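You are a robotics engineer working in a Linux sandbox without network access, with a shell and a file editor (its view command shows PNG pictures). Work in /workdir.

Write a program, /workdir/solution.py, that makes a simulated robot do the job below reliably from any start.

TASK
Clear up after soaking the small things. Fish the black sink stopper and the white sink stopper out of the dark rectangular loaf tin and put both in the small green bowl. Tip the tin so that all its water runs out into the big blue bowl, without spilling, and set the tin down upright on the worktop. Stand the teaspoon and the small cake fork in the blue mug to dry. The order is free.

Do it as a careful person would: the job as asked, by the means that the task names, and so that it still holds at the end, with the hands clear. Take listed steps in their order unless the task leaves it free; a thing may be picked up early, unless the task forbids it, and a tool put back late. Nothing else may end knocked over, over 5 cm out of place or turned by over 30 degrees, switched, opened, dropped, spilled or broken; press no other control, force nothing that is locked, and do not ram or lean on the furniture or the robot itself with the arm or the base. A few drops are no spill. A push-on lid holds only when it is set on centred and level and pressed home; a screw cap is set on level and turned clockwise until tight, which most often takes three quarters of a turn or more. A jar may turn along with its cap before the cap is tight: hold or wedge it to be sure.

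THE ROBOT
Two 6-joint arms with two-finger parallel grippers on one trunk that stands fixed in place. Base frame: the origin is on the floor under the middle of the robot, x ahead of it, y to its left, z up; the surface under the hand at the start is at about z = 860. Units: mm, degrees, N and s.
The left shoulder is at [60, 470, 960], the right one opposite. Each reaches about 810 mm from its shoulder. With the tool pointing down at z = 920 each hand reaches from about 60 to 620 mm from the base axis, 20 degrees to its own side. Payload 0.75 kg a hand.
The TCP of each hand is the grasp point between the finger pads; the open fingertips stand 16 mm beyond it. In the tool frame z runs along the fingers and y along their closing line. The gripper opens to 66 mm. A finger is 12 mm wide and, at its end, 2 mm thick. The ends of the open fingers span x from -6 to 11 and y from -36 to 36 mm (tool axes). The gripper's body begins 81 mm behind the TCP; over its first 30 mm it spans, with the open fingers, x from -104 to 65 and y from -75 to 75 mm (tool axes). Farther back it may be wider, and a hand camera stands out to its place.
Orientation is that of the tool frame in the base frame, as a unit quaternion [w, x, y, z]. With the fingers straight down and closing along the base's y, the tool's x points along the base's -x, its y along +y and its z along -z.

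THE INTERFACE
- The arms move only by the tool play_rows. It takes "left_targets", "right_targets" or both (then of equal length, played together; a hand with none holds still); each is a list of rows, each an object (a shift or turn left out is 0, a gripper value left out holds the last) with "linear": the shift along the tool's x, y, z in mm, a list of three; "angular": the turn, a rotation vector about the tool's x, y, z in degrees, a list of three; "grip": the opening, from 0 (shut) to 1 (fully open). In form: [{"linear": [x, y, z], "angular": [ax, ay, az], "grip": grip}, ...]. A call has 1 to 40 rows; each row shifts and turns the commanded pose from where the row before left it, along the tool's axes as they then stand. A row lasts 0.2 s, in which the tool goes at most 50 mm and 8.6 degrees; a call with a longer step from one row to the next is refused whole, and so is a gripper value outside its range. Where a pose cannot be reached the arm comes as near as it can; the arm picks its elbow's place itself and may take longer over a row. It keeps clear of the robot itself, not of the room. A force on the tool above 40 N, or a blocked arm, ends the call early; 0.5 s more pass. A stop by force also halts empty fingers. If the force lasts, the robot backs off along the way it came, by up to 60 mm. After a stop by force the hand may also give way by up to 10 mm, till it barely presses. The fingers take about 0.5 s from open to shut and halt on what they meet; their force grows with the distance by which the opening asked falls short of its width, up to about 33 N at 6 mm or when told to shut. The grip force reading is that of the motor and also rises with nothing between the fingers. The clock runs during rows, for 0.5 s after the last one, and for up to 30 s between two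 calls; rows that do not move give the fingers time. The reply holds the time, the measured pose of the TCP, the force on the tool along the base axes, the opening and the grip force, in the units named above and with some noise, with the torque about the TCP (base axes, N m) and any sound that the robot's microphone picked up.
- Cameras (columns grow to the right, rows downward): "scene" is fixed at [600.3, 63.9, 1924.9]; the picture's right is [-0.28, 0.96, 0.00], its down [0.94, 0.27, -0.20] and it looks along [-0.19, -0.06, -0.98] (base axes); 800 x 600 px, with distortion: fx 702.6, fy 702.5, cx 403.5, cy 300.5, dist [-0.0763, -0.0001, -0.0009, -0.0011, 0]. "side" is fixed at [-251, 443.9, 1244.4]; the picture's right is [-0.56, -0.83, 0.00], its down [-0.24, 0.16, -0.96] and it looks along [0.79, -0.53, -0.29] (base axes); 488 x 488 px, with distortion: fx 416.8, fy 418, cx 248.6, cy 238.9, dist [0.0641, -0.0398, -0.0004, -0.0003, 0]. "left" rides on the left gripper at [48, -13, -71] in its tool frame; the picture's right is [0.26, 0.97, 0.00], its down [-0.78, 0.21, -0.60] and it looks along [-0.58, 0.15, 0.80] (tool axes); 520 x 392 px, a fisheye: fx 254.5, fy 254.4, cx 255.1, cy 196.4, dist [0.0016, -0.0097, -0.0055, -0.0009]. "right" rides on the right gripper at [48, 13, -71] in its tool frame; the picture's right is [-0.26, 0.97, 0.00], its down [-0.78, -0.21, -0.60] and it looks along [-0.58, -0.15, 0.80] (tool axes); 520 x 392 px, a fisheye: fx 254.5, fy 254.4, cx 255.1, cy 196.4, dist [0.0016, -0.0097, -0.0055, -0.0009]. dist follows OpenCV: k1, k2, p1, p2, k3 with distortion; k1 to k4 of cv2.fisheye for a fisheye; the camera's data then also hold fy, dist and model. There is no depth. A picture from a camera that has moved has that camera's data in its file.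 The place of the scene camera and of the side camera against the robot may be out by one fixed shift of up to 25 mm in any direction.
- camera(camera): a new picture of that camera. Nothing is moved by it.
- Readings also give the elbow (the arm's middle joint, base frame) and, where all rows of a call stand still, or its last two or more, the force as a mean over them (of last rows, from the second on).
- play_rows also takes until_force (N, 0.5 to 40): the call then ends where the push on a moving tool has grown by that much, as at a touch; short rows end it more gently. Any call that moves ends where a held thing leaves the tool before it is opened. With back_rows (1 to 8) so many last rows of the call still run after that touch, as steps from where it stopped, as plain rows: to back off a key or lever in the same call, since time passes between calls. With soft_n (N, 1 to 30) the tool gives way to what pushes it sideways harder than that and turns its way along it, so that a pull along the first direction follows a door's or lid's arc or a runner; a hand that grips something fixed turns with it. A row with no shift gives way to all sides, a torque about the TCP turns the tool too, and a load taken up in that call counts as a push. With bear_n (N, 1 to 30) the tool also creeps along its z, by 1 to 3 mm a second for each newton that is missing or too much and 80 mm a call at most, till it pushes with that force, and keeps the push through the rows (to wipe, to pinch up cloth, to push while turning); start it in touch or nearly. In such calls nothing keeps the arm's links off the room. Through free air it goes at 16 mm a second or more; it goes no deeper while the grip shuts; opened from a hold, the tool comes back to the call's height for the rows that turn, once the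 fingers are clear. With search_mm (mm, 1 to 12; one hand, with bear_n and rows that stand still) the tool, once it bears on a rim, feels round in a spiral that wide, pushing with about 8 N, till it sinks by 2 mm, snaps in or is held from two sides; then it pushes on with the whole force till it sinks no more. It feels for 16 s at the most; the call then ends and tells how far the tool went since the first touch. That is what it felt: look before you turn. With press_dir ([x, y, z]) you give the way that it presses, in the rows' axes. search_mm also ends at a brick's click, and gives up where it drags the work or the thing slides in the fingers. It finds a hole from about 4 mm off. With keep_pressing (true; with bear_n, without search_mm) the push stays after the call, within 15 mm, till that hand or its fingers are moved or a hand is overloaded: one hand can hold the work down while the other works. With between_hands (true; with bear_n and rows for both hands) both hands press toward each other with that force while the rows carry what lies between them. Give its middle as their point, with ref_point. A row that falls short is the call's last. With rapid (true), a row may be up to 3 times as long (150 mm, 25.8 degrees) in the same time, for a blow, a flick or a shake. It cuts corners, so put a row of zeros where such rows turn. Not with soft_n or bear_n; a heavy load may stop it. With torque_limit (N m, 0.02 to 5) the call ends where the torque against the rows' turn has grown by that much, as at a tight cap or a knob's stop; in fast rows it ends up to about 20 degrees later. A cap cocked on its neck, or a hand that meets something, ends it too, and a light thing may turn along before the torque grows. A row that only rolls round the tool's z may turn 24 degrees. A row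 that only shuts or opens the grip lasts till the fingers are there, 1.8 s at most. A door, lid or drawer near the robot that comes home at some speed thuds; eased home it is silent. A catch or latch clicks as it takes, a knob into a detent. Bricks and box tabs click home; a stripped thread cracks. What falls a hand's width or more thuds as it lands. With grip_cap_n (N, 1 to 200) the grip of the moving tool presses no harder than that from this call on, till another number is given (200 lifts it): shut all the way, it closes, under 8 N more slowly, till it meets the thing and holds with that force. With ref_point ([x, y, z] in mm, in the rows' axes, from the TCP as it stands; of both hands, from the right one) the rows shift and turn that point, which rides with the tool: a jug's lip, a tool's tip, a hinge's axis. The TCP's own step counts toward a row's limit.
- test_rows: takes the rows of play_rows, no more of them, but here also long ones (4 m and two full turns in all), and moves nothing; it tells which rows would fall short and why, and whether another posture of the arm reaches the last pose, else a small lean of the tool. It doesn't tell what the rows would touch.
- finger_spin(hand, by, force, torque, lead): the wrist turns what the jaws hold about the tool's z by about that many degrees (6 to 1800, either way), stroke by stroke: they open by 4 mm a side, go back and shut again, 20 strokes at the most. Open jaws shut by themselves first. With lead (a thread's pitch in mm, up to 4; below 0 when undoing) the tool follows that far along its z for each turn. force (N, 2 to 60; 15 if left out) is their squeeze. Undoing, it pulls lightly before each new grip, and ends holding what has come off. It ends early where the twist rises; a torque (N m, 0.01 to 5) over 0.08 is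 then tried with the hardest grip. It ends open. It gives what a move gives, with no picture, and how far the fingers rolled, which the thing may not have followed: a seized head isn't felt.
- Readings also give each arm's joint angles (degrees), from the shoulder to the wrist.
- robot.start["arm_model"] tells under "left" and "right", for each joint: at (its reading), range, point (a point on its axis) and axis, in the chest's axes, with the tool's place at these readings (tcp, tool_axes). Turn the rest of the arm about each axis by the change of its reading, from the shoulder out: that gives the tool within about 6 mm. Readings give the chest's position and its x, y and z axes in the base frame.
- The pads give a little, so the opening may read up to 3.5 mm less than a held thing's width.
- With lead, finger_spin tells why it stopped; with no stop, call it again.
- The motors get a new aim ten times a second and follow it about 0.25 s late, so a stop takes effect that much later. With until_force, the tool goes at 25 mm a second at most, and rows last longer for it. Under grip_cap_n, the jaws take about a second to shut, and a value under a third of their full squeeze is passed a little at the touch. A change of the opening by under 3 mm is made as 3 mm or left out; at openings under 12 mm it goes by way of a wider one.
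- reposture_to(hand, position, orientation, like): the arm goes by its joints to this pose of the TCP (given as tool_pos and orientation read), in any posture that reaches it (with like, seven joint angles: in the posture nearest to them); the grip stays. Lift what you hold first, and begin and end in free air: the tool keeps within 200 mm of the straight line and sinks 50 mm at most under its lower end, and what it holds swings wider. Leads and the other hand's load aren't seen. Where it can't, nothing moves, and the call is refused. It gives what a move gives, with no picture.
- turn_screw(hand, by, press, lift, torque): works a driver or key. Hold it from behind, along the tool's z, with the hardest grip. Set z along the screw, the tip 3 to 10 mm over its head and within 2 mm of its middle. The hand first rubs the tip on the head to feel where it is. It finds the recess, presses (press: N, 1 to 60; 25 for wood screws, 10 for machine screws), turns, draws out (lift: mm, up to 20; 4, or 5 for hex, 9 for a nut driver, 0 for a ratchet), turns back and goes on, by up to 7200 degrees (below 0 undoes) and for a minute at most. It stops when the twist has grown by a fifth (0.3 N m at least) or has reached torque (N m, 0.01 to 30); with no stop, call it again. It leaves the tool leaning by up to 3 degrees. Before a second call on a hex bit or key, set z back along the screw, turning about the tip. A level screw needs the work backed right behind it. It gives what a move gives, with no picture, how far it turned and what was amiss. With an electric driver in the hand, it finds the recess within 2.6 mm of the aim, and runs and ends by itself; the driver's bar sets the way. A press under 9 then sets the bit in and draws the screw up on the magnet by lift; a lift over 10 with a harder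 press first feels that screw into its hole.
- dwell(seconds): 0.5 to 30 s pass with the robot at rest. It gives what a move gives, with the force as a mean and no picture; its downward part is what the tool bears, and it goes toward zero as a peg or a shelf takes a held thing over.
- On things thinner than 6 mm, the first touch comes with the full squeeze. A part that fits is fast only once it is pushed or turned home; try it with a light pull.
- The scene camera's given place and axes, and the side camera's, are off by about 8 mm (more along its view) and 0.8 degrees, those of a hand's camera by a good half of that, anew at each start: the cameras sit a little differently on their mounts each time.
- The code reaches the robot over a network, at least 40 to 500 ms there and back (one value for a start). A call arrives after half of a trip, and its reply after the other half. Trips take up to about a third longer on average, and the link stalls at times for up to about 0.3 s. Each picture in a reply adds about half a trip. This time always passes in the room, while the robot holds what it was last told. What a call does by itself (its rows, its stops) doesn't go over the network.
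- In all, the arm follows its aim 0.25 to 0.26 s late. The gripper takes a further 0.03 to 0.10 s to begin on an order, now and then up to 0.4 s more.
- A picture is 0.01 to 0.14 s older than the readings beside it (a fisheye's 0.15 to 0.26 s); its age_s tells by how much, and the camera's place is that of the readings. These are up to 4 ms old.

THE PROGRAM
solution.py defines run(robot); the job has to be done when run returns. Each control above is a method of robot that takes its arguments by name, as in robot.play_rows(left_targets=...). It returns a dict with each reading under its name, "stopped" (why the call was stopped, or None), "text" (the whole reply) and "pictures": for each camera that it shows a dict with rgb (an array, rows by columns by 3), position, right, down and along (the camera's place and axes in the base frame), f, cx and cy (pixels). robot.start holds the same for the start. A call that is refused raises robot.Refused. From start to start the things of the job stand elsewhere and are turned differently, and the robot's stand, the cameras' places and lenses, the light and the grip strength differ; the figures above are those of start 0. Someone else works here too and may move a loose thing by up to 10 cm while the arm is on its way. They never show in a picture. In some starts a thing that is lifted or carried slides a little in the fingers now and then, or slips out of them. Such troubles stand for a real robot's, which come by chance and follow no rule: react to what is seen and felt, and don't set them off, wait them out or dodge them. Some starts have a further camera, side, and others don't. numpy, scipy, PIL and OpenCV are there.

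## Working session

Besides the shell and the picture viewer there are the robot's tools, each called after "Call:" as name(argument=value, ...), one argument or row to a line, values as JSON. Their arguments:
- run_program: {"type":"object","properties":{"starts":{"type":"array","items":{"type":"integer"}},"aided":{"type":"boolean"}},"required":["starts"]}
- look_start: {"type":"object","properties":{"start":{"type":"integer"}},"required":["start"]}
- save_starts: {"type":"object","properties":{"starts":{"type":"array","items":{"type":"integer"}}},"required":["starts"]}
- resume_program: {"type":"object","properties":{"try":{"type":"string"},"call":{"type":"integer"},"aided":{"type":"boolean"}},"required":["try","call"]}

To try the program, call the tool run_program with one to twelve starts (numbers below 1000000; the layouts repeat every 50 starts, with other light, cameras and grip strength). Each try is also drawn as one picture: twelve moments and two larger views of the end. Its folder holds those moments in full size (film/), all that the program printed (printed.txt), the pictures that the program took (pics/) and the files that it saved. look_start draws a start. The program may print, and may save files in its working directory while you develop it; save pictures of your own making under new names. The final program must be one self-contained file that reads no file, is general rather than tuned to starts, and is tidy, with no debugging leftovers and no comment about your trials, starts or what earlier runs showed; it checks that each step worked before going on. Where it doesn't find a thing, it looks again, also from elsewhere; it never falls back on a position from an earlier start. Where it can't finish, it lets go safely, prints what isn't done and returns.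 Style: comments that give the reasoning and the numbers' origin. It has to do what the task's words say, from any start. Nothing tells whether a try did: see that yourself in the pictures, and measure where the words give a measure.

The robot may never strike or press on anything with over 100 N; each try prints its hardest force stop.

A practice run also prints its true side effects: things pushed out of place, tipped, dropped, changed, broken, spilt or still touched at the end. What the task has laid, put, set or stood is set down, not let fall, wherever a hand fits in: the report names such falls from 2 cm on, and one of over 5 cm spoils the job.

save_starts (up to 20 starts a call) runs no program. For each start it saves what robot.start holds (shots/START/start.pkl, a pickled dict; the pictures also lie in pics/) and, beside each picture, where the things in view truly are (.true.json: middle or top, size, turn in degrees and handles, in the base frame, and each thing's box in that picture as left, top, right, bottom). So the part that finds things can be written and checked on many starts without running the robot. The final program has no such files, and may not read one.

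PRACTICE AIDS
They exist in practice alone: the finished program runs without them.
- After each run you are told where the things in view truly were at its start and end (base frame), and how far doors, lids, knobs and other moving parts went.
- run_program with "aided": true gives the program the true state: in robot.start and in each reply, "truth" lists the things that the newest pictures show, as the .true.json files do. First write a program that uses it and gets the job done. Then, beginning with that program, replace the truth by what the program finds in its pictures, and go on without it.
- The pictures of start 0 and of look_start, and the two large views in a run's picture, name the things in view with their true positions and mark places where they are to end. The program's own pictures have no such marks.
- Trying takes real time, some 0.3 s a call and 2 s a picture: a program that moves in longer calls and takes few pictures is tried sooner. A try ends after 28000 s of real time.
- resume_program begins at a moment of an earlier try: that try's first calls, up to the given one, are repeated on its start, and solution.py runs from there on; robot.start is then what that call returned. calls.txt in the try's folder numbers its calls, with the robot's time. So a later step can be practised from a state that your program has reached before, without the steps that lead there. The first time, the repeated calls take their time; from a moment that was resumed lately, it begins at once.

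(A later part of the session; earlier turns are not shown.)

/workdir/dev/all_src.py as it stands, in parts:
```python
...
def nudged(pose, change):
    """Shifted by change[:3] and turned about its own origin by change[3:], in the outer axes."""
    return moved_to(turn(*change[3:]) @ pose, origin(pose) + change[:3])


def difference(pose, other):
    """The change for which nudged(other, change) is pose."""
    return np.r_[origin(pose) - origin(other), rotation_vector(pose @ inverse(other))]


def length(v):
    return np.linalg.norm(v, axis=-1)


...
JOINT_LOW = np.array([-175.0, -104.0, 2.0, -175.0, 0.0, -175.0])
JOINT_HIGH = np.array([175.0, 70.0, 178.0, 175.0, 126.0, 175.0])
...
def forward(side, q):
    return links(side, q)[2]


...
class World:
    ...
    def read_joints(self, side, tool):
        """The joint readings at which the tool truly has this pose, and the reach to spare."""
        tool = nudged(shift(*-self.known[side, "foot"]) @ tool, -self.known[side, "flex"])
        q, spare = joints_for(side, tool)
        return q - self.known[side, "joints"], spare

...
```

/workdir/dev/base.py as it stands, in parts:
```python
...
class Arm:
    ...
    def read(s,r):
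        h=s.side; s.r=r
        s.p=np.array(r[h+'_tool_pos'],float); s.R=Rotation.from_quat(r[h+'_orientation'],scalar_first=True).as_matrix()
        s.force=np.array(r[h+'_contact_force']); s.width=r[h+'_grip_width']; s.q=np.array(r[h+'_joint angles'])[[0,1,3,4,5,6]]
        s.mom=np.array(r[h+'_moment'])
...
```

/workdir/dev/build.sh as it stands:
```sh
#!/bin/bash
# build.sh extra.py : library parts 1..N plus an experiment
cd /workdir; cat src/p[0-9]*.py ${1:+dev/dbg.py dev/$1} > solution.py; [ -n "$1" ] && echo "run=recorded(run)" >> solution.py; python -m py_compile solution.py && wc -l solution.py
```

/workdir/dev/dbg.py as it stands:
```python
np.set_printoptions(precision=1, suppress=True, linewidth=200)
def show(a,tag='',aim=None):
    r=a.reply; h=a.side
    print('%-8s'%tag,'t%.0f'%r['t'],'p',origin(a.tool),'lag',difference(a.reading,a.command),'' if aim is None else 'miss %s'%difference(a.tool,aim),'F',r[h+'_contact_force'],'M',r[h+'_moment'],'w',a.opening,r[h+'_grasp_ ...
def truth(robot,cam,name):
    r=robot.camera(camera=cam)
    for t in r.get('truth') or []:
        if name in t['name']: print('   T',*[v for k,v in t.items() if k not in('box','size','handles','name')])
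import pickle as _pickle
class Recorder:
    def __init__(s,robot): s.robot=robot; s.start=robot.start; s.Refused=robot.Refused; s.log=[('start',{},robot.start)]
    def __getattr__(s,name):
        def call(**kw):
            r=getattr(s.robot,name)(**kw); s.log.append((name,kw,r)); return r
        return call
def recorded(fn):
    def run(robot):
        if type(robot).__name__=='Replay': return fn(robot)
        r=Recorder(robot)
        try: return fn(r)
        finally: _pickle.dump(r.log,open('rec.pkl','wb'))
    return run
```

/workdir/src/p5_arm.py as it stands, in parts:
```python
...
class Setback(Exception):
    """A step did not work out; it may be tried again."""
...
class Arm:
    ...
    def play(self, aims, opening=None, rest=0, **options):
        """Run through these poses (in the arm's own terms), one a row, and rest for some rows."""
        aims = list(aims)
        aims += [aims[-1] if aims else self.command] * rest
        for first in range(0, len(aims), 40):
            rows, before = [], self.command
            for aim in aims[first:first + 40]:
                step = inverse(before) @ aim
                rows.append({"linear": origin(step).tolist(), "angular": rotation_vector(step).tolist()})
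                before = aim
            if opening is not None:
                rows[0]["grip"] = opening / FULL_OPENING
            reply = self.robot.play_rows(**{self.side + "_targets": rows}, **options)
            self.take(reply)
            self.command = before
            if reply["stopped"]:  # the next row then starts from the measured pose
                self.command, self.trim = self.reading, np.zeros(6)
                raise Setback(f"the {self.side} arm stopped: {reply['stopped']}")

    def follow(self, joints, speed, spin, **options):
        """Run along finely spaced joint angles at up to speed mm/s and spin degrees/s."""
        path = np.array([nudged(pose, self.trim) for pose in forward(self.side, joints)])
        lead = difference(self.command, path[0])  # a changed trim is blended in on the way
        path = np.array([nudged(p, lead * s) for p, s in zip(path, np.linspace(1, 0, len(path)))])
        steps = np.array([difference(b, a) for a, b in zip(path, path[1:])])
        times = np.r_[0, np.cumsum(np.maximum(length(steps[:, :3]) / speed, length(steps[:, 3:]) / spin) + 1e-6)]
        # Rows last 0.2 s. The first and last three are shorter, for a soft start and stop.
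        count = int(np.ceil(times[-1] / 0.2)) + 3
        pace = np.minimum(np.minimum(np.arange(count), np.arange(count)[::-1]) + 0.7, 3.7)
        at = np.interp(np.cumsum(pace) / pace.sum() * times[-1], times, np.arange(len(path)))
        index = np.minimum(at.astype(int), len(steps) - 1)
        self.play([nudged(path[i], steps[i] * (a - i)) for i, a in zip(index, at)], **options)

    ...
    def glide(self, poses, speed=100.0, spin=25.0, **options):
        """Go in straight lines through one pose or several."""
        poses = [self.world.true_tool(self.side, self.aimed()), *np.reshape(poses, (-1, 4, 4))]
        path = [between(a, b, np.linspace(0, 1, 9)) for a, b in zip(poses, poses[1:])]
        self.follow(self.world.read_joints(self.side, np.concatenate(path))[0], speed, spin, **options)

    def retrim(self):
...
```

```bash
cd /workdir/src
python - <<'E'
s=open('p5_arm.py').read()
s=s.replace('''                raise Setback(f"the {self.side} arm stopped: {reply['stopped']}")
''','''                raise Setback(f"the {self.side} arm stopped: {reply['stopped']}")
            lag = difference(self.reading, self.command)
            if length(lag[:3]) > 50 or length(lag[3:]) > 10:  # twice the sag under the full tin
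                raise Setback(f"the {self.side} arm doesn't follow")
''')
s=s.replace('''        self.follow(self.world.read_joints(self.side, np.concatenate(path))[0], speed, spin, **options)
''','''        joints, spare = self.world.read_joints(self.side, np.concatenate(path))
        if spare[1:].min() < -5 or np.abs(np.diff(joints, axis=0)).max() > 60:
            raise Setback(f"the {self.side} arm can't go that way")
        self.follow(joints, speed, spin, **options)
''')
s=s.replace('''        path = np.array([nudged(pose, self.trim) for pose in forward(self.side, joints)])
''','''        joints = np.clip(joints, JOINT_LOW, JOINT_HIGH)
        path = np.array([nudged(pose, self.trim) for pose in forward(self.side, joints)])
''')
open('p5_arm.py','w').write(s)
E
cd ../dev; sed -i 's/for v in \[.*\]: trial/for v in [(14,50,30),(14,50,30),(14,50,30),(10,35,30),(10,35,30),(22,22,30),(22,22,30),(12,22,30),(12,22,30),(13,43,30),(13,43,30)]: trial/; s/print(.TRIAL.,/print(/' e4.py; ./build.sh e4.py
```

```text
1023 solution.py
```

Call:
run_program(
  starts=[13,3],
  aided=true,
)

```text
start 13: the program ran to its end; ended at 811 s after 378 calls; force stops 0; side effects: none; picture: runs/014_start13/film.png
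truly, at the start (base frame, mm): sink stopper middle [480.0, 380.0, 877.0], turned -90.0 degrees; cereal bowl middle [355.0, 191.0, 894.0], turned -16.0 degrees; sink stopper middle [580.0, 380.0, 877.0], turned -90.0 degrees; loaf tin middle [530.0, 380.0, 895.0], turned 0.0 degrees; serving bowl middle [595.0, 170.0, 910.0], turned -90.0 degrees; dark worktop top [660.0, 150.0, 860.0], turned -90.0 degrees; teaspoon middle [411.0, -75.0, 867.0], turned 30.0 degrees; blue mug top [550.0, -10.0, 867.0], turned 0.0 degrees; cake fork middle [490.0, -239.0, 863.0], turned 0.0 degrees; tumbler middle [430.0, -600.0, 906.0], turned -90.0 degrees; kitchen scale tare button middle [524.0, -635.0, 879.0], slid to -0.0 (shut 0.0, open 2.0); kitchen scale middle [610.0, -580.0, 869.0], turned -90.0 degrees
truly, at the end (base frame, mm): sink stopper middle [369.0, 206.0, 885.0], turned 141.0 degrees; cereal bowl middle [355.0, 191.0, 894.0], turned -16.0 degrees; sink stopper middle [337.0, 177.0, 888.0], turned -139.0 degrees; loaf tin middle [551.0, 420.0, 895.0], turned 9.0 degrees; serving bowl middle [595.0, 170.0, 910.0], turned -90.0 degrees; dark worktop top [660.0, 150.0, 860.0], turned -90.0 degrees; teaspoon middle [411.0, -75.0, 867.0], turned 30.0 degrees; blue mug top [550.0, -10.0, 867.0], turned 0.0 degrees; cake fork middle [490.0, -239.0, 863.0], turned 0.0 degrees; tumbler middle [430.0, -600.0, 906.0], turned -90.0 degrees; lid middle [845.0, 460.0, 967.0], turned -82.0 degrees; tea tin middle [845.0, 460.0, 916.0], turned -82.0 degrees; toaster lever middle [771.0, 780.0, 986.0], slid to -0.0 (shut 0.0, open 76.0); kitchen scale tare button middle [524.0, -635.0, 879.0], slid to -0.0 (shut 0.0, open 2.0); toaster middle [802.0, 780.0, 955.0], turned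 -90.0 degrees; sugar bowl lid middle [950.0, 430.0, 936.0], turned -90.0 degrees
truly, parts that move: kitchen scale tare button slides from 0 (shut) to 2 (open) mm: -0 at the start, -0 to -0 on the way, -0 at the end; toaster browning dial turns from 0 (shut) to 250 (open) degrees: 100 at the start, 100 to 100 on the way, 100 at the end; toaster lever slides from 0 (shut) to 76 (open) mm: -0 at the start, -0 to -0 on the way, -0 at the end; kettle lid turns from 0 (shut) to 82 (open) degrees: -0 at the start, -0 to -0 on the way, -0 at the end
14 50 30 w 3.2 +1 up +2 60 +0 -0 85 -0 -0 105 +0 +0 back +1
14 50 30 w 3.2 +1 up +2 60 -0 -0 85 -0 -0 105 +0 +0 back +2
14 50 30 w 3.2 +1 up +2 60 +0 -0 85 +1 +1 105 +1 +0 back +1
10 35 30 w 6.5 -0 up +7 60 -5 -5 85 -5 -5 105 -5 -5 back +5
10 35 30 w 6.1 -0 up +6 60 -5 -4 85 -4 -4 105 -4 -4 back +4
22 22 30 w 7.0 -0 up +4 60 -3 -3 85 -6 -6 105 -6 -8 back +9
22 22 30 w 7.0 -1 up +4 60 -3 -3 85 -39 -39 105 -49 -49 back +25
12 22 30 w 7.7 -0 up +12 60 -8 -8 85 -9 -9 105 -10 -10 back +17
12 22 30 w 7.7 -0 up +12 60 -7 -7 85 -8 -8 105 -12 -12 back +12
13 43 30 w 3.8 -0 up +2 60 -2 -2 85 -1 -1 105 -1 -1 back +1
13 43 30 w 3.8 -0 up +2 60 -1 -1 85 -0 -0 105 -1 -1 back -0

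start 3: the program crashed; ended at 373 s after 155 calls; force stops 0; side effects: loaf tin is still touched; picture: runs/014_start3/film.png
truly, at the start (base frame, mm): sink stopper middle [480.0, 330.0, 877.0], turned -90.0 degrees; cereal bowl middle [363.0, 14.0, 894.0], turned -2.0 degrees; sink stopper middle [580.0, 330.0, 877.0], turned -90.0 degrees; loaf tin middle [530.0, 330.0, 895.0], turned 0.0 degrees; serving bowl middle [595.0, 120.0, 910.0], turned -90.0 degrees; dark worktop top [660.0, 100.0, 860.0], turned -90.0 degrees; teaspoon middle [366.0, -102.0, 867.0], turned -2.0 degrees; blue mug top [550.0, -60.0, 867.0], turned 0.0 degrees; cake fork middle [490.0, -289.0, 863.0], turned 0.0 degrees; tumbler middle [430.0, -650.0, 906.0], turned -90.0 degrees; kitchen scale tare button middle [524.0, -685.0, 879.0], slid to -0.0 (shut 0.0, open 2.0)
truly, at the end (base frame, mm): sink stopper middle [376.0, 27.0, 884.0], turned -58.0 degrees; cereal bowl middle [363.0, 14.0, 894.0], turned -2.0 degrees; sink stopper middle [342.0, 3.0, 889.0], turned -120.0 degrees; loaf tin middle [445.0, 86.0, 1042.0], turned -9.0 degrees; serving bowl middle [595.0, 120.0, 910.0], turned -90.0 degrees; dark worktop top [660.0, 100.0, 860.0], turned -90.0 degrees; teaspoon middle [366.0, -102.0, 867.0], turned -2.0 degrees; blue mug top [550.0, -60.0, 867.0], turned 0.0 degrees; cake fork middle [490.0, -289.0, 863.0], turned 0.0 degrees; mug middle [568.0, -60.0, 907.0], turned 0.0 degrees; tumbler middle [430.0, -650.0, 906.0], turned -90.0 degrees; kitchen scale tare button middle [524.0, -685.0, 879.0], slid to -0.0 (shut 0.0, open 2.0); slice of bread middle [664.0, -211.0, 873.0]
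truly, parts that move: kitchen scale tare button slides from 0 (shut) to 2 (open) mm: -0 at the start, -0 to -0 on the way, -0 at the end; toaster browning dial turns from 0 (shut) to 250 (open) degrees: 100 at the start, 100 to 100 on the way, 100 at the end; right base cupboard door turns from 0 (shut) to 108 (open) degrees: 0 at the start, 0 to 0 on the way, 0 at the end; kettle lid turns from 0 (shut) to 82 (open) degrees: -0 at the start, -0 to -0 on the way, -0 at the end
14 50 30 w 3.2 +1 up +2 60 +0 -0 85 +0 +0 105 -0 -0 back -1
14 50 30 w 3.2 +1 up +2 60 -1 -1 85 -1 -1 105 -1 -0 back +1
14 50 30 w 3.0 +1 up +2 60 +0 +0 85 +0 -0 105 +1 +1 back +1
Traceback (most recent call last):
  File "solution.py", line 991, in run
    try: return fn(r)
                ~~^^^
  File "solution.py", line 1022, in run
    for v in [(14,50,30),(14,50,30),(14,50,30),(10,35,30),(10,35,30),(22,22,30),(22,22,30),(12,22,30),(12,22,30),(13,43,30),(13,43,30)]: trial(K,*v)
                                                                                                                                         ~~~~~^^^^^^
  File "solution.py", line 1014, in trial
    arm.glide(f(np.linspace(105,14,9)[1:]),spin=30); arm.retrim(); arm.glide(lifted); out+=['back',rep()]
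    ~~~~~~~~~^^^^^^^^^^^^^^^^^^^^^^^^^^^^^^^^^^^^^^
  File "solution.py", line 663, in glide
    self.follow(joints, speed, spin, **options)
    ~~~~~~~~~~~^^^^^^^^^^^^^^^^^^^^^^^^^^^^^^^^
  File "solution.py", line 644, in follow
    self.play([nudged(path[i], steps[i] * (a - i)) for i, a in zip(index, at)], **options)
    ~~~~~~~~~^^^^^^^^^^^^^^^^^^^^^^^^^^^^^^^^^^^^^^^^^^^^^^^^^^^^^^^^^^^^^^^^^^^^^^^^^^^^^
  File "solution.py", line 629, in play
    raise Setback(f"the {self.side} arm doesn't follow")
<run_path>.Setback: the left arm doesn't follow
```

```bash
cd /workdir; ls; ls src dev; wc -l src/*; cat src/p1_geometry.py src/p2_shapes.py
```

```text
__pycache__
dev
pics
runs
shots
solution.py
src
start0
dev:
all_src.py
base.py
build.sh
calls.py
common.py
cut.py
dbg.py
e1.py
e2.py
e3.py
e4.py
exp1.py
exp2.py
fake.py
fing.pkl
fing.py
fing2.py
fing3.pkl
fing3.py
jo.pkl
jo.py
jo2.py
kin.py
lib.py
m0.png
m1.png
m2.png
m3.png
mont.py
replay.py
rims.py
t1.py
t2.py
t3.py
t4.py
t5.py
t6.py
t7.py
truth.txt
viewlog.py
vp.py
z.png
zz.py

src:
p1_geometry.py
p2_shapes.py
p3_vision.py
p4_world.py
p5_arm.py
p6_looking.py
p7_stoppers.py
p8_tin.py
  125 src/p1_geometry.py
   95 src/p2_shapes.py
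  112 src/p3_vision.py
  230 src/p4_world.py
  141 src/p5_arm.py
   86 src/p6_looking.py
   58 src/p7_stoppers.py
  124 src/p8_tin.py
  971 total
import copy
import itertools

import cv2
import numpy as np
from scipy.spatial.transform import Rotation

# ---------------------------------------------------------------------------------------------
# Poses: 4 x 4 matrices in mm and degrees. All helpers also take stacks of them.
# ---------------------------------------------------------------------------------------------


def shift(x=0.0, y=0.0, z=0.0):
    v = np.stack(np.broadcast_arrays(x, y, z), -1)
    pose = np.tile(np.eye(4), v.shape[:-1] + (1, 1))
    pose[..., :3, 3] = v
    return pose


def turn(x=0.0, y=0.0, z=0.0):
    """The rotation with this rotation vector."""
    v = np.stack(np.broadcast_arrays(x, y, z), -1)
    pose = np.tile(np.eye(4), v.shape[:-1] + (1, 1))
    pose[..., :3, :3] = Rotation.from_rotvec(v.reshape(-1, 3), degrees=True).as_matrix().reshape(
        v.shape[:-1] + (3, 3))
    return pose


def inverse(pose):
    return np.linalg.inv(pose)


def origin(pose):
    return pose[..., :3, 3]


def moved_to(pose, point):
    """The same orientation at another place."""
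    return shift(*np.moveaxis(point - origin(pose), -1, 0)) @ pose


def apply(pose, points):
    return points @ np.swapaxes(pose[..., :3, :3], -1, -2) + pose[..., None, :3, 3]


def rotation_vector(pose):
    return Rotation.from_matrix(pose[..., :3, :3]).as_rotvec(degrees=True)


def nudged(pose, change):
    """Shifted by change[:3] and turned about its own origin by change[3:], in the outer axes."""
    return moved_to(turn(*change[3:]) @ pose, origin(pose) + change[:3])


def difference(pose, other):
    """The change for which nudged(other, change) is pose."""
    return np.r_[origin(pose) - origin(other), rotation_vector(pose @ inverse(other))]


def length(v):
    return np.linalg.norm(v, axis=-1)


def unit(v):
    return v / (length(v)[..., None] + 1e-12)


def bearing(v):
    return np.degrees(np.arctan2(v[..., 1], v[..., 0]))


def wrapped(angle):
    return (angle + 180.0) % 360.0 - 180.0


def pointing(heading, lean=0.0, roll=0.0):
    """Tool down, its fingers swung by lean toward heading. At roll 0 the camera looks that way."""
    return turn(z=heading) @ turn(y=180.0 - lean) @ turn(z=roll)


# ---------------------------------------------------------------------------------------------
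# The arms' kinematics, in closed form from the figures in robot.start["arm_model"].
# ---------------------------------------------------------------------------------------------

SHOULDER = {"left": np.array([60.0, 470.0, 960.0]), "right": np.array([60.0, -470.0, 960.0])}
MIRROR = {"left": -1.0, "right": 1.0}
UPPER_ARM, FOREARM, HAND = 305.94, 300.0, 200.0
UPPER_ARM_CRANK = 11.31
# The joints' ranges, but for the wrist's pitch: it stays positive, as the wrist is singular at 0.
JOINT_LOW = np.array([-175.0, -104.0, 2.0, -175.0, 0.0, -175.0])
JOINT_HIGH = np.array([175.0, 70.0, 178.0, 175.0, 126.0, 175.0])


def links(side, q):
    """Elbow, wrist and tool pose at these joint angles."""
    q, s = np.moveaxis(q, -1, 0), MIRROR[side]
    elbow = (shift(*SHOULDER[side]) @ turn(z=s * q[0]) @ turn(y=q[1] + UPPER_ARM_CRANK)
             @ shift(z=UPPER_ARM))
    wrist = elbow @ turn(y=q[2] - 90.0 - UPPER_ARM_CRANK) @ shift(x=FOREARM)
    tool = wrist @ turn(x=s * q[3]) @ turn(y=q[4] + 90.0) @ turn(z=s * q[5]) @ shift(z=HAND)
    return elbow, wrist, tool


def forward(side, q):
    return links(side, q)[2]


def joints_for(side, tool):
    """Joint angles (elbow up) for a tool pose, and the reach in mm that the arm has to spare."""
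    s = MIRROR[side]
    wrist = origin(tool) - HAND * tool[..., :3, 2] - SHOULDER[side]
    span = length(wrist)
    d = np.clip(span, 50.0, UPPER_ARM + FOREARM - 1e-6)
    rise = np.degrees(np.arcsin(wrist[..., 2] / span))
    upper = np.degrees(np.arccos((UPPER_ARM**2 + d**2 - FOREARM**2) / (2 * UPPER_ARM * d)))
    slope = np.degrees(np.arccos((FOREARM**2 + d**2 - UPPER_ARM**2) / (2 * FOREARM * d))) - rise
    pitch = 90.0 - rise - upper - UPPER_ARM_CRANK
    w = turn(y=-slope) @ turn(z=-bearing(wrist)) @ tool
    q = [s * bearing(wrist), pitch, slope + 90.0 - pitch,
         s * np.degrees(np.arctan2(w[..., 1, 2], -w[..., 2, 2])),
         np.degrees(np.arccos(np.clip(w[..., 0, 2], -1, 1))),
         s * np.degrees(np.arctan2(w[..., 0, 1], -w[..., 0, 0]))]
    return np.stack(q, -1), UPPER_ARM + FOREARM - span


# ---------------------------------------------------------------------------------------------
# The things: their sizes as measured, and the edges by which they are recognised.
# ---------------------------------------------------------------------------------------------

WORKTOP = 860.0
TIN_HALF = np.array([125.0, 65.0])  # over the flange
TIN_TOP, TIN_FLOOR = 930.0, 864.0
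KNOB_TOP = 890.0
SMALL_BOWL_FLOOR = 871.0
MUG_FLOOR = 867.0
CUTLERY_HALF = 70.0
STOPPERS = ("black stopper", "white stopper")
CUTLERY = ("fork", "spoon")
# Radius and top of the round vessels. The plate is only a landmark and an obstacle.
ROUND = {"big bowl": (124.0, 959.6), "small bowl": (74.0, 927.4), "mug": (38.6, 954.7),
         "plate": (100.2, 879.8)}
# As obstacles: half sizes and corner radius of the rim, its height, and how far the inner wall
# lies within the rim's outer edge, as a polynomial of the share of the depth (None: solid).
VESSELS = {"tin": (TIN_HALF - 17.6, 17.6, TIN_TOP, [12, 8]),
           "big bowl": (0, 124.0, 960.0, [75, 5, 4]),
           "small bowl": (0, 74.0, 928.0, [50, 5, 4]),
           "mug": (0, 40.0, 955.0, None),
           "plate": (0, 100.0, 895.0, None)}


def edge(corners, spacing):
    """Points and tangents along a line whose left side, seen from above, is the brighter one."""
    corners = np.asarray(corners, float)
    run = np.r_[0.0, np.cumsum(length(np.diff(corners, axis=0)))]
    at = (np.arange(round(run[-1] / spacing)) + 0.5) * run[-1] / round(run[-1] / spacing)
    points = [np.stack([np.interp(at + d, run, c) for c in corners.T], -1) for d in (-0.5, 0.5)]
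    return np.stack([(points[0] + points[1]) / 2, unit(points[1] - points[0])], 1)


def arc(radius, z, first=0.0, last=360.0, centre=(0.0, 0.0)):
    a = np.radians(np.linspace(first, last, 91))
    return np.c_[centre[0] + radius * np.cos(a), centre[1] + radius * np.sin(a), z + 0 * a]


def tin_flange():
    x, y = TIN_HALF - 17.6  # the corners' radius
    corners = [arc(17.6, 928.5, 90 * k, 90 * k + 90, c)
               for k, c in enumerate([(x, y), (-x, y), (-x, -y), (x, -y)])]
    return np.concatenate(corners + [corners[0][:1]])


def mirrored(profile):
    """The closed outline of a piece of cutlery from (x, half width, z), head toward +x."""
    profile = np.array(profile, float)
    return np.concatenate([profile * [1, -1, 1], profile[::-1], profile[:1] * [1, -1, 1]])


SPOON_PROFILE = [(-70, 2.5, 864), (-66, 5, 865), (-45, 5, 868), (0, 3, 870), (22, 2.6, 869),
                 (26, 7, 868), (33, 12, 868), (46, 14.5, 868), (59, 12, 868), (67, 7, 868),
                 (70, 2, 868)]
FORK_PROFILE = [(-69, 3.5, 863), (-58, 6, 863), (-30, 5.2, 863), (22, 2.6, 863), (23, 10, 863),
                (37, 10, 863), (60, 8.5, 864), (69, 8, 865)]
OUTLINE = {name: edge(arc(radius, top), 5 + radius / 25) for name, (radius, top) in ROUND.items()}
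OUTLINE.update({
    "tin": edge(tin_flange(), 8),
    "black stopper": np.r_[edge(arc(23.8, 870)[::-1], 5), edge(arc(7.5, KNOB_TOP - 1), 5)],
    "white stopper": edge(arc(23.8, 870), 5),
    "spoon": edge(mirrored(SPOON_PROFILE), 4),
    "fork": edge(mirrored(FORK_PROFILE), 4),
})
# The turn after which a thing looks the same again.
PERIOD = {"tin": 180, "spoon": 360, "fork": 360}

# One finger's silhouette as the hand camera sees it: tool x, y beyond the pad, tool z.
FINGER_OUTLINE = np.array([
    (14.97, 16.7, -20), (12.61, 11.43, -8), (10.11, 6.61, 4), (7.87, 0.4, 16.54),
    (-1.87, 0, 15.46), (-6.17, 1.17, 4), (-11.17, 2.54, -10), (-16.69, 4.08, -25),
    (-22.67, 5.69, -42)])
# All that a finger may cover in its camera's picture, in the same terms.
FINGER_COVER = np.array([
    (10, -1, 19), (-4, -1, 18), (-28, 4, -52), (-28, 4, -70), (-20, 45, -70), (22, 45, -62),
    (23, 34, -42), (16, 17, -20), (10, -1, 19)], float)


def both_fingers(outline, opening):
    """The line on either finger, run so that the camera sees the room on its left."""
    line = outline + [0, opening / 2, 0]
    return line[::-1], line * [1, -1, 1]


def hand_balls(opening):
    """The hand as balls (x, y, z, radius) in its tool frame: the two fingers, and the rest."""
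    finger = np.array([(3, 1, 13, 4), (2, 3, 3, 8), (1, 7, -15, 13), (0, 13, -45, 22)], float)
    finger[:, 1] += opening / 2
    # The body lies within the box that the robot's description gives; then camera and wrist.
    body = [(x, y, -96, 15) for x in (-89, -55, -20, 15, 50) for y in (-60, -30, 0, 30, 60)]
    body += [(48, -13, -76, 20), (48, 13, -76, 20), (0, 0, -150, 55), (0, 0, -200, 50)]
    return np.r_[finger, finger * [1, -1, 1, 1]], np.array(body, float)
```

```bash
cd /workdir; cat src/p3_vision.py src/p4_world.py
```

```text
# ---------------------------------------------------------------------------------------------
# Pictures
# ---------------------------------------------------------------------------------------------


def sample(image, pixels):
    pixels = pixels.astype(np.float32)
    return cv2.remap(image, pixels[..., 0], pixels[..., 1], cv2.INTER_LINEAR)


def edge_directions(image, faint):
    """The gradient as a unit vector, fading out below the slope `faint`: blind to brightness."""
    slope = np.dstack([cv2.Sobel(image, -1, 1, 0), cv2.Sobel(image, -1, 0, 1)]) / 8
    return slope / np.sqrt((slope**2).sum(-1, keepdims=True) + faint**2)


class Picture:
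    """One picture with its lens; `clear` marks the pixels that show the room."""

    def __init__(self, data):
        self.rgb = data["rgb"].astype(np.float32)
        axes = np.array([data["right"], data["down"], data["along"]]).T
        self.given = shift(*data["position"])
        self.given[:3, :3] = Rotation.from_matrix(axes).as_matrix()
        self.focal = np.array([data["f"], data.get("fy", data["f"])])
        self.centre = np.array([data["cx"], data["cy"]])
        self.dist = np.array(data.get("dist", [0.0] * 5))
        self.fisheye = data.get("model") == "fisheye"
        # Whiteness parts white rims from blue and green walls. Its root evens out the grain.
        white = (self.rgb.mean(-1) + self.rgb.min(-1)) / 2
        self.tone = cv2.GaussianBlur(np.sqrt(255 * white), (0, 0), 0.8)
        self.clear = np.zeros(white.shape, np.float32)
        self.clear[3:-3, 3:-3] = 1
        if self.fisheye:  # the lens's image circle ends just beyond one focal length
            rows, columns = np.indices(white.shape)
            self.clear *= np.hypot(columns - self.centre[0], rows - self.centre[1]) < self.focal[0]

    def project(self, camera, points):
        x, y, z = np.moveaxis(apply(inverse(camera), points), -1, 0)
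        k = self.dist
        if self.fisheye:
            r = np.hypot(x, y) + 1e-9
            t = np.minimum(np.arctan2(r, z), 1.45)
            gain = t * np.polyval([*k[3::-1], 1], t * t) / r
            return np.stack([x * gain, y * gain], -1) * self.focal + self.centre
        x, y = x / np.maximum(z, 1), y / np.maximum(z, 1)
        r2 = np.minimum(x * x + y * y, 2.0)
        gain = np.polyval([k[4], k[1], k[0], 1], r2)
        return np.stack([x * gain + 2 * k[2] * x * y + k[3] * (r2 + 2 * x * x),
                         y * gain + k[2] * (r2 + 2 * y * y) + 2 * k[3] * x * y],
                        -1) * self.focal + self.centre

    def hide(self, pixels):
        """Take this polygon, and 4 pixels around it, as covered by the robot."""
        polygon = [np.round(pixels).astype(np.int32)]
        cv2.fillPoly(self.clear, polygon, 0)
        cv2.polylines(self.clear, polygon, True, 0, 8)

    def shows(self, pixels):
        return sample(self.clear, pixels[None])[0] > 0.99

    def edges(self, pixels, toward_bright, reach):
        """Offset and strength (0 to 1) of the best rising edge within `reach` of each pixel."""
        at = np.arange(-reach - 1.5, reach + 1.6, 0.5)
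        tones = sample(self.tone, pixels[:, None] + toward_bright[:, None] * at[:, None])
        slope, at = (tones[:, 4:] - tones[:, :-4]) / 2, at[2:-2]
        peak = (slope[:, 1:-1] >= slope[:, :-2]) & (slope[:, 1:-1] > slope[:, 2:])
        best = np.argmax(slope[:, 1:-1] * peak * np.exp(-0.5 * (at[1:-1] / reach)**2), 1)
        i = np.arange(len(best))
        before, top, after = slope[i, best], slope[i, best + 1], slope[i, best + 2]
        offset = at[best + 1] + 0.25 * (before - after) / np.minimum(before - 2 * top + after, -1e-6)
        valid = peak[i, best] & self.shows(pixels)
        # Grain makes slopes of about 1 tone a pixel; from 4 on an edge counts in full.
        return np.where(valid, offset, 0), valid * np.clip((top - 0.8) / 3.2, 0, 1)

    def search(self, camera, name, low, high, pull=0.0):
        """The best matches (score, x, y, yaw) of a thing's outline between these corners.

        The picture is laid flat on the outline's plane. The score is the mean agreement of
        the edge directions, 1 at the most; what is covered counts against it from a third on.
        Each mm away from the middle costs `pull`, which decides where an outline could slide.
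        """
        cell = 2.0
        points, tangents = OUTLINE[name][:, 0], OUTLINE[name][:, 1]
        level = np.median(points[:, 2])
        half = int(length(points[:, :2]).max() / cell) + 4
        xs, ys = (np.arange(a - half * cell, b + half * cell, cell) for a, b in zip(low, high))
        pixels = self.project(camera, np.stack(np.broadcast_arrays(xs, ys[:, None], level), -1))
        clear = (sample(self.clear, pixels) > 0.99).astype(np.float32)
        flat = cv2.GaussianBlur(sample(self.tone, pixels), (0, 0), 0.8)
        field = edge_directions(flat, 2.0) * clear[..., None]
        eye, middle = origin(camera), np.add(low, high) / 2
        best = np.full((2, len(ys) - 2 * half, len(xs) - 2 * half), -1.0)
        for yaw in np.arange(0, PERIOD.get(name, 1), 4.0):
            # Points above the plane are drawn where the camera sees them on it.
            spots = apply(turn(z=yaw), points)[:, :2]
            spots += (middle - eye[:2]) * (points[:, 2:] - level) / (eye[2] - level)
            column, row = np.clip(np.round(spots / cell).astype(int) + half, 0, 2 * half).T
            stencil = np.zeros((2 * half + 1, 2 * half + 1, 3), np.float32)
            normals = apply(turn(z=yaw + 90), tangents) + [0, 0, 1]
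            np.add.at(stencil, (row, column), normals / len(points))
            match = cv2.matchTemplate(field, np.ascontiguousarray(stencil[..., :2]), cv2.TM_CCORR)
            share = cv2.matchTemplate(clear, np.ascontiguousarray(stencil[..., 2]), cv2.TM_CCORR)
            score = match / np.maximum(share, 0.67)
            best = np.where(score > best[0], [score, np.full_like(score, yaw)], best)
        xs, ys = np.meshgrid(xs[half:-half], ys[half:-half])
        score = best[0] - pull * np.hypot(xs - middle[0], ys - middle[1])
        peaks = (score == cv2.dilate(score, np.ones((15, 15)))) & (score > 0.5)
        found = np.stack([score, xs, ys, best[1]], -1)[peaks]
        return found[np.argsort(-found[:, 0])][:8]


# ---------------------------------------------------------------------------------------------
# What is known of the room. The cameras and the arms are each off by a centimetre and some
# degrees, so their errors are estimated along with the things' places, in one Kalman filter
# that is fed with the edges of the things, whose sizes and heights are known.
# ---------------------------------------------------------------------------------------------


class Estimate:
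    """Mean and covariance of named groups of unknowns."""

    def __init__(self):
        self.slots, self.mean, self.cov = {}, np.zeros(0), np.zeros((0, 0))

    def __getitem__(self, name):
        return self.mean[self.slots[name]]

    def __contains__(self, name):
        return name in self.slots

    def fade(self, name, keep, spread):
        """Keep this share of a group's value and let it wander by `spread`."""
        i = self.slots[name]
        self.mean[i] *= keep
        self.cov[i] *= keep
        self.cov[:, i] *= keep
        self.cov[i, i] += np.square(spread)

    def put(self, name, value, spread):
        """Set a group anew, unrelated to all the others."""
        if name not in self:
            self.slots[name] = len(self.mean) + np.arange(len(value))
            self.mean, self.cov = np.pad(self.mean, (0, len(value))), np.pad(self.cov, (0, len(value)))
        self.fade(name, 0, spread)
        self.mean[self.slots[name]] = value

    def at(self, mean):
        other = copy.copy(self)
        other.mean = mean
        return other

    def fitted(self, picture, draw, names, rough=True, faint=1.5):
        """The estimate after matching edges, and for each edge point whether it was found.

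        draw(estimate) gives the pixels of the edge points and of a step along each edge. It
        depends on the groups in `names`. The unknowns u count standard deviations.
        """
        root = np.linalg.cholesky(self.cov)

        def outline(u):
            pixels, ahead = draw(self.at(self.mean + root @ u))
            return pixels, unit(ahead - pixels)[:, ::-1] * [1, -1]

        def slopes(u):
            mean = self.mean + root @ u
            used = np.concatenate([self.slots[name] for name in names])
            here = draw(self.at(mean))[0]
            steps = [draw(self.at(mean + step))[0] - here for step in 0.01 * np.eye(len(mean))[used]]
            return np.stack(steps, -1) / 0.01 @ root[used]

        u = np.zeros(len(self.mean))
        if rough:
            # Edges are only caught from a few pixels off. So first try a grid, 3 pixels fine and
            # 3 deviations wide, along the three ways in which the drawing is most likely off.
            (pixels, normals), slope = outline(u), slopes(u)
            across = np.einsum("pi,piu->pu", normals, slope)
            _, spreads, ways = np.linalg.svd(across / np.sqrt(len(pixels)), full_matrices=False)
            steps = [np.linspace(-3, 3, 2 * min(int(s) + 1, 14) + 1) for s in spreads[:3]]
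            grid = np.array(list(itertools.product(*steps)))
            tried = pixels + np.einsum("piw,gw->gpi", slope @ ways[:3].T, grid)
            field = edge_directions(cv2.GaussianBlur(picture.tone, (0, 0), 1.5), faint)
            agreement = (sample(field * picture.clear[..., None], tried) * normals).sum(-1)
            u = grid[np.argmax(agreement.clip(0).mean(-1) - 0.004 * (grid**2).sum(1))] @ ways[:3]

        slope = slopes(u)
        for reach in (6, 4, 3, 2):
            pixels, normals = outline(u)
            offsets, strengths = picture.edges(pixels, normals, reach)
            across = np.einsum("pi,piu->pu", normals, slope)
            seen = offsets + across @ u
            for _ in range(4):
                # Cauchy weights drop stray edges. An edge point counts as good to 1 pixel, though
                # it scatters less, since its neighbours share its bias.
                misses = seen - across @ u
                weights = strengths / (1 + (3 * misses / reach)**2)
                information = np.eye(len(u)) + across.T @ (weights[:, None] * across)
                u = np.linalg.solve(information, across.T @ (weights * seen))
        result = copy.deepcopy(self)
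        result.mean = self.mean + root @ u
        result.cov = root @ np.linalg.solve(information, root.T)
        return result, (np.abs(misses) < 1.5) & (strengths > 0.15)


def placed(place):
    return shift(place[0], place[1]) @ turn(z=place[2])


class World:
    # What the joint offsets leave unexplained of a hand's pose (mm, degrees): flex and play.
    FLEX = np.array([1.5, 1.5, 1.5, 0.35, 0.35, 0.35])

    def __init__(self, start):
        self.known = Estimate()
        self.mount, self.last_joints = {}, {}
        # The spreads are those that the robot's description gives for its cameras and joints.
        self.known.put("scene", np.zeros(6), [16, 16, 18, 0.8, 0.8, 0.8])
        for side in SHOULDER:
            self.mount[side] = inverse(read_pose(start, side)) @ Picture(start["pictures"][side]).given
            self.last_joints[side] = joints_for(side, read_pose(start, side))[0]
            self.known.put((side, "mount"), np.zeros(6), [5, 3, 5, 0.4, 0.4, 0.4])
            self.known.put((side, "joints"), np.zeros(6), [1.3, 1.3, 1.3, 4, 4, 4])
            self.known.put((side, "foot"), np.zeros(3), [2.5, 2.5, 2.5])
            self.known.put((side, "flex"), np.zeros(6), self.FLEX)

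    def __getitem__(self, name):
        """A thing's pose on the worktop, at z = 0."""
        return placed(self.known[name])

    def things(self):
        return [name for name in OUTLINE if name in self.known]

    def true_tool(self, side, q, known=None):
        known = known or self.known
        tool = nudged(forward(side, q + known[side, "joints"]), known[side, "flex"])
        return shift(*known[side, "foot"]) @ tool

    def read_joints(self, side, tool):
        """The joint readings at which the tool truly has this pose, and the reach to spare."""
        tool = nudged(shift(*-self.known[side, "foot"]) @ tool, -self.known[side, "flex"])
        q, spare = joints_for(side, tool)
        return q - self.known[side, "joints"], spare

    def arm_moved(self, side, q):
        """Flex that was seen in one posture says little of a posture 40 degrees away."""
        keep = np.exp(-length(q - self.last_joints[side]) / 40 - 0.02)
        self.known.fade((side, "flex"), keep, self.FLEX * np.sqrt(1 - keep**2))
        self.last_joints[side] = q

    def lens(self, side, known=None):
        """The hand camera's pose in its tool frame."""
        return nudged(self.mount[side], (known or self.known)[side, "mount"])

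    def camera(self, name, picture, known=None):
        known = known or self.known
        if name not in SHOULDER:
            return nudged(picture.given, known[name])
        q = joints_for(name, picture.given @ inverse(self.mount[name]))[0]
        return self.true_tool(name, q, known) @ self.lens(name, known)

    def fit_mount(self, side, picture, opening):
        """Learn how the camera sits on the hand from the fingers' silhouettes."""
        edges = np.concatenate([edge(line, 3) for line in both_fingers(FINGER_OUTLINE, opening)])

        def draw(known):
            return picture.project(self.lens(side, known), np.cumsum(edges, 1).swapaxes(0, 1))

        # Against the wall the silhouette is far stronger than the edges within the fingers.
        known, found = self.known.fitted(picture, draw, [(side, "mount")], faint=15.0)
        if found.mean() > 0.6:
            self.known = known
        return found.mean()

    def fit_things(self, camera, picture, names, rough=True):
        """Learn from these things' edges in a picture, and tell which of them it bears out.

        A thing that has been moved or is covered matches in few points. It is left out.
        """
        pose = self.camera(camera, picture)
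        edges = {}
        for name in names:
            points = apply(self[name], OUTLINE[name][:, 0])
            # From flatter than 17 degrees a rim can't be told from the wall below it.
            good = picture.shows(picture.project(pose, points)) & (unit(origin(pose) - points)[:, 2] > 0.3)
            if good.mean() > 0.3:
                edges[name] = np.cumsum(OUTLINE[name][good], 1).swapaxes(0, 1)

        def draw(trial):
            points = [apply(placed(trial[name]), edges[name]) for name in edges]
            return picture.project(self.camera(camera, picture, trial), np.concatenate(points, 1))

        own = [camera] if camera not in SHOULDER else [
            (camera, group) for group in ("mount", "joints", "foot", "flex")]
        while edges:
            result, found = self.known.fitted(picture, draw, own + list(edges), rough)
            parts = np.split(found, np.cumsum([e.shape[1] for e in edges.values()])[:-1])
            good = {name: edges[name] for name, part in zip(edges, parts) if part.mean() > 0.5}
            if len(good) == len(edges):
                self.known = result
                break
            edges = good
        return list(edges)

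    def note(self, name, place):
        """Take a thing's place from a search. If that is as expected, what was known is kept."""
        place = np.array(place)
        if name in self.known:
            period = PERIOD.get(name, 360)
            off = place - self.known[name]
            off[2] = (off[2] + period / 2) % period - period / 2
            if length(off[:2]) < 5 and abs(off[2]) < 5:
                self.known.fade(name, 1, [2, 2, 1 if name in PERIOD else 0])
                return
            place[2] = self.known[name][2] + off[2]
        self.known.put(name, place, [100, 100, 10 if name in PERIOD else 0.01])

    def gaps(self, points, skip=()):
        """How far each point is from the nearest vessel's wall, inside or outside of it."""
        gap = np.full(points.shape[:-1], 1000.0)
        for name, (half, radius, top, narrowing) in VESSELS.items():
            if name not in self.known or name in skip:
                continue
            local = apply(inverse(self[name]), points)
            beyond = np.abs(local[..., :2]) - half
            out = length(beyond.clip(0)) + beyond.max(-1).clip(None, 0) - radius
            above = local[..., 2] - top
            if narrowing is None:
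                here = np.hypot(out.clip(0), above.clip(0)) + np.maximum(out, above).clip(None, 0)
            else:
                within = -out - np.polyval(narrowing, above.clip(None, 0) / (WORKTOP - top))
                here = np.hypot(np.where(out < 0, within.clip(0), out), above.clip(0))
                here = np.where((out < 0) & (above < 0), within, here)
            gap = np.minimum(gap, here)
        return gap


def read_pose(reply, side):
    pose = shift(*reply[side + "_tool_pos"])
    pose[:3, :3] = Rotation.from_quat(np.roll(reply[side + "_orientation"], -1)).as_matrix()
    return pose
```

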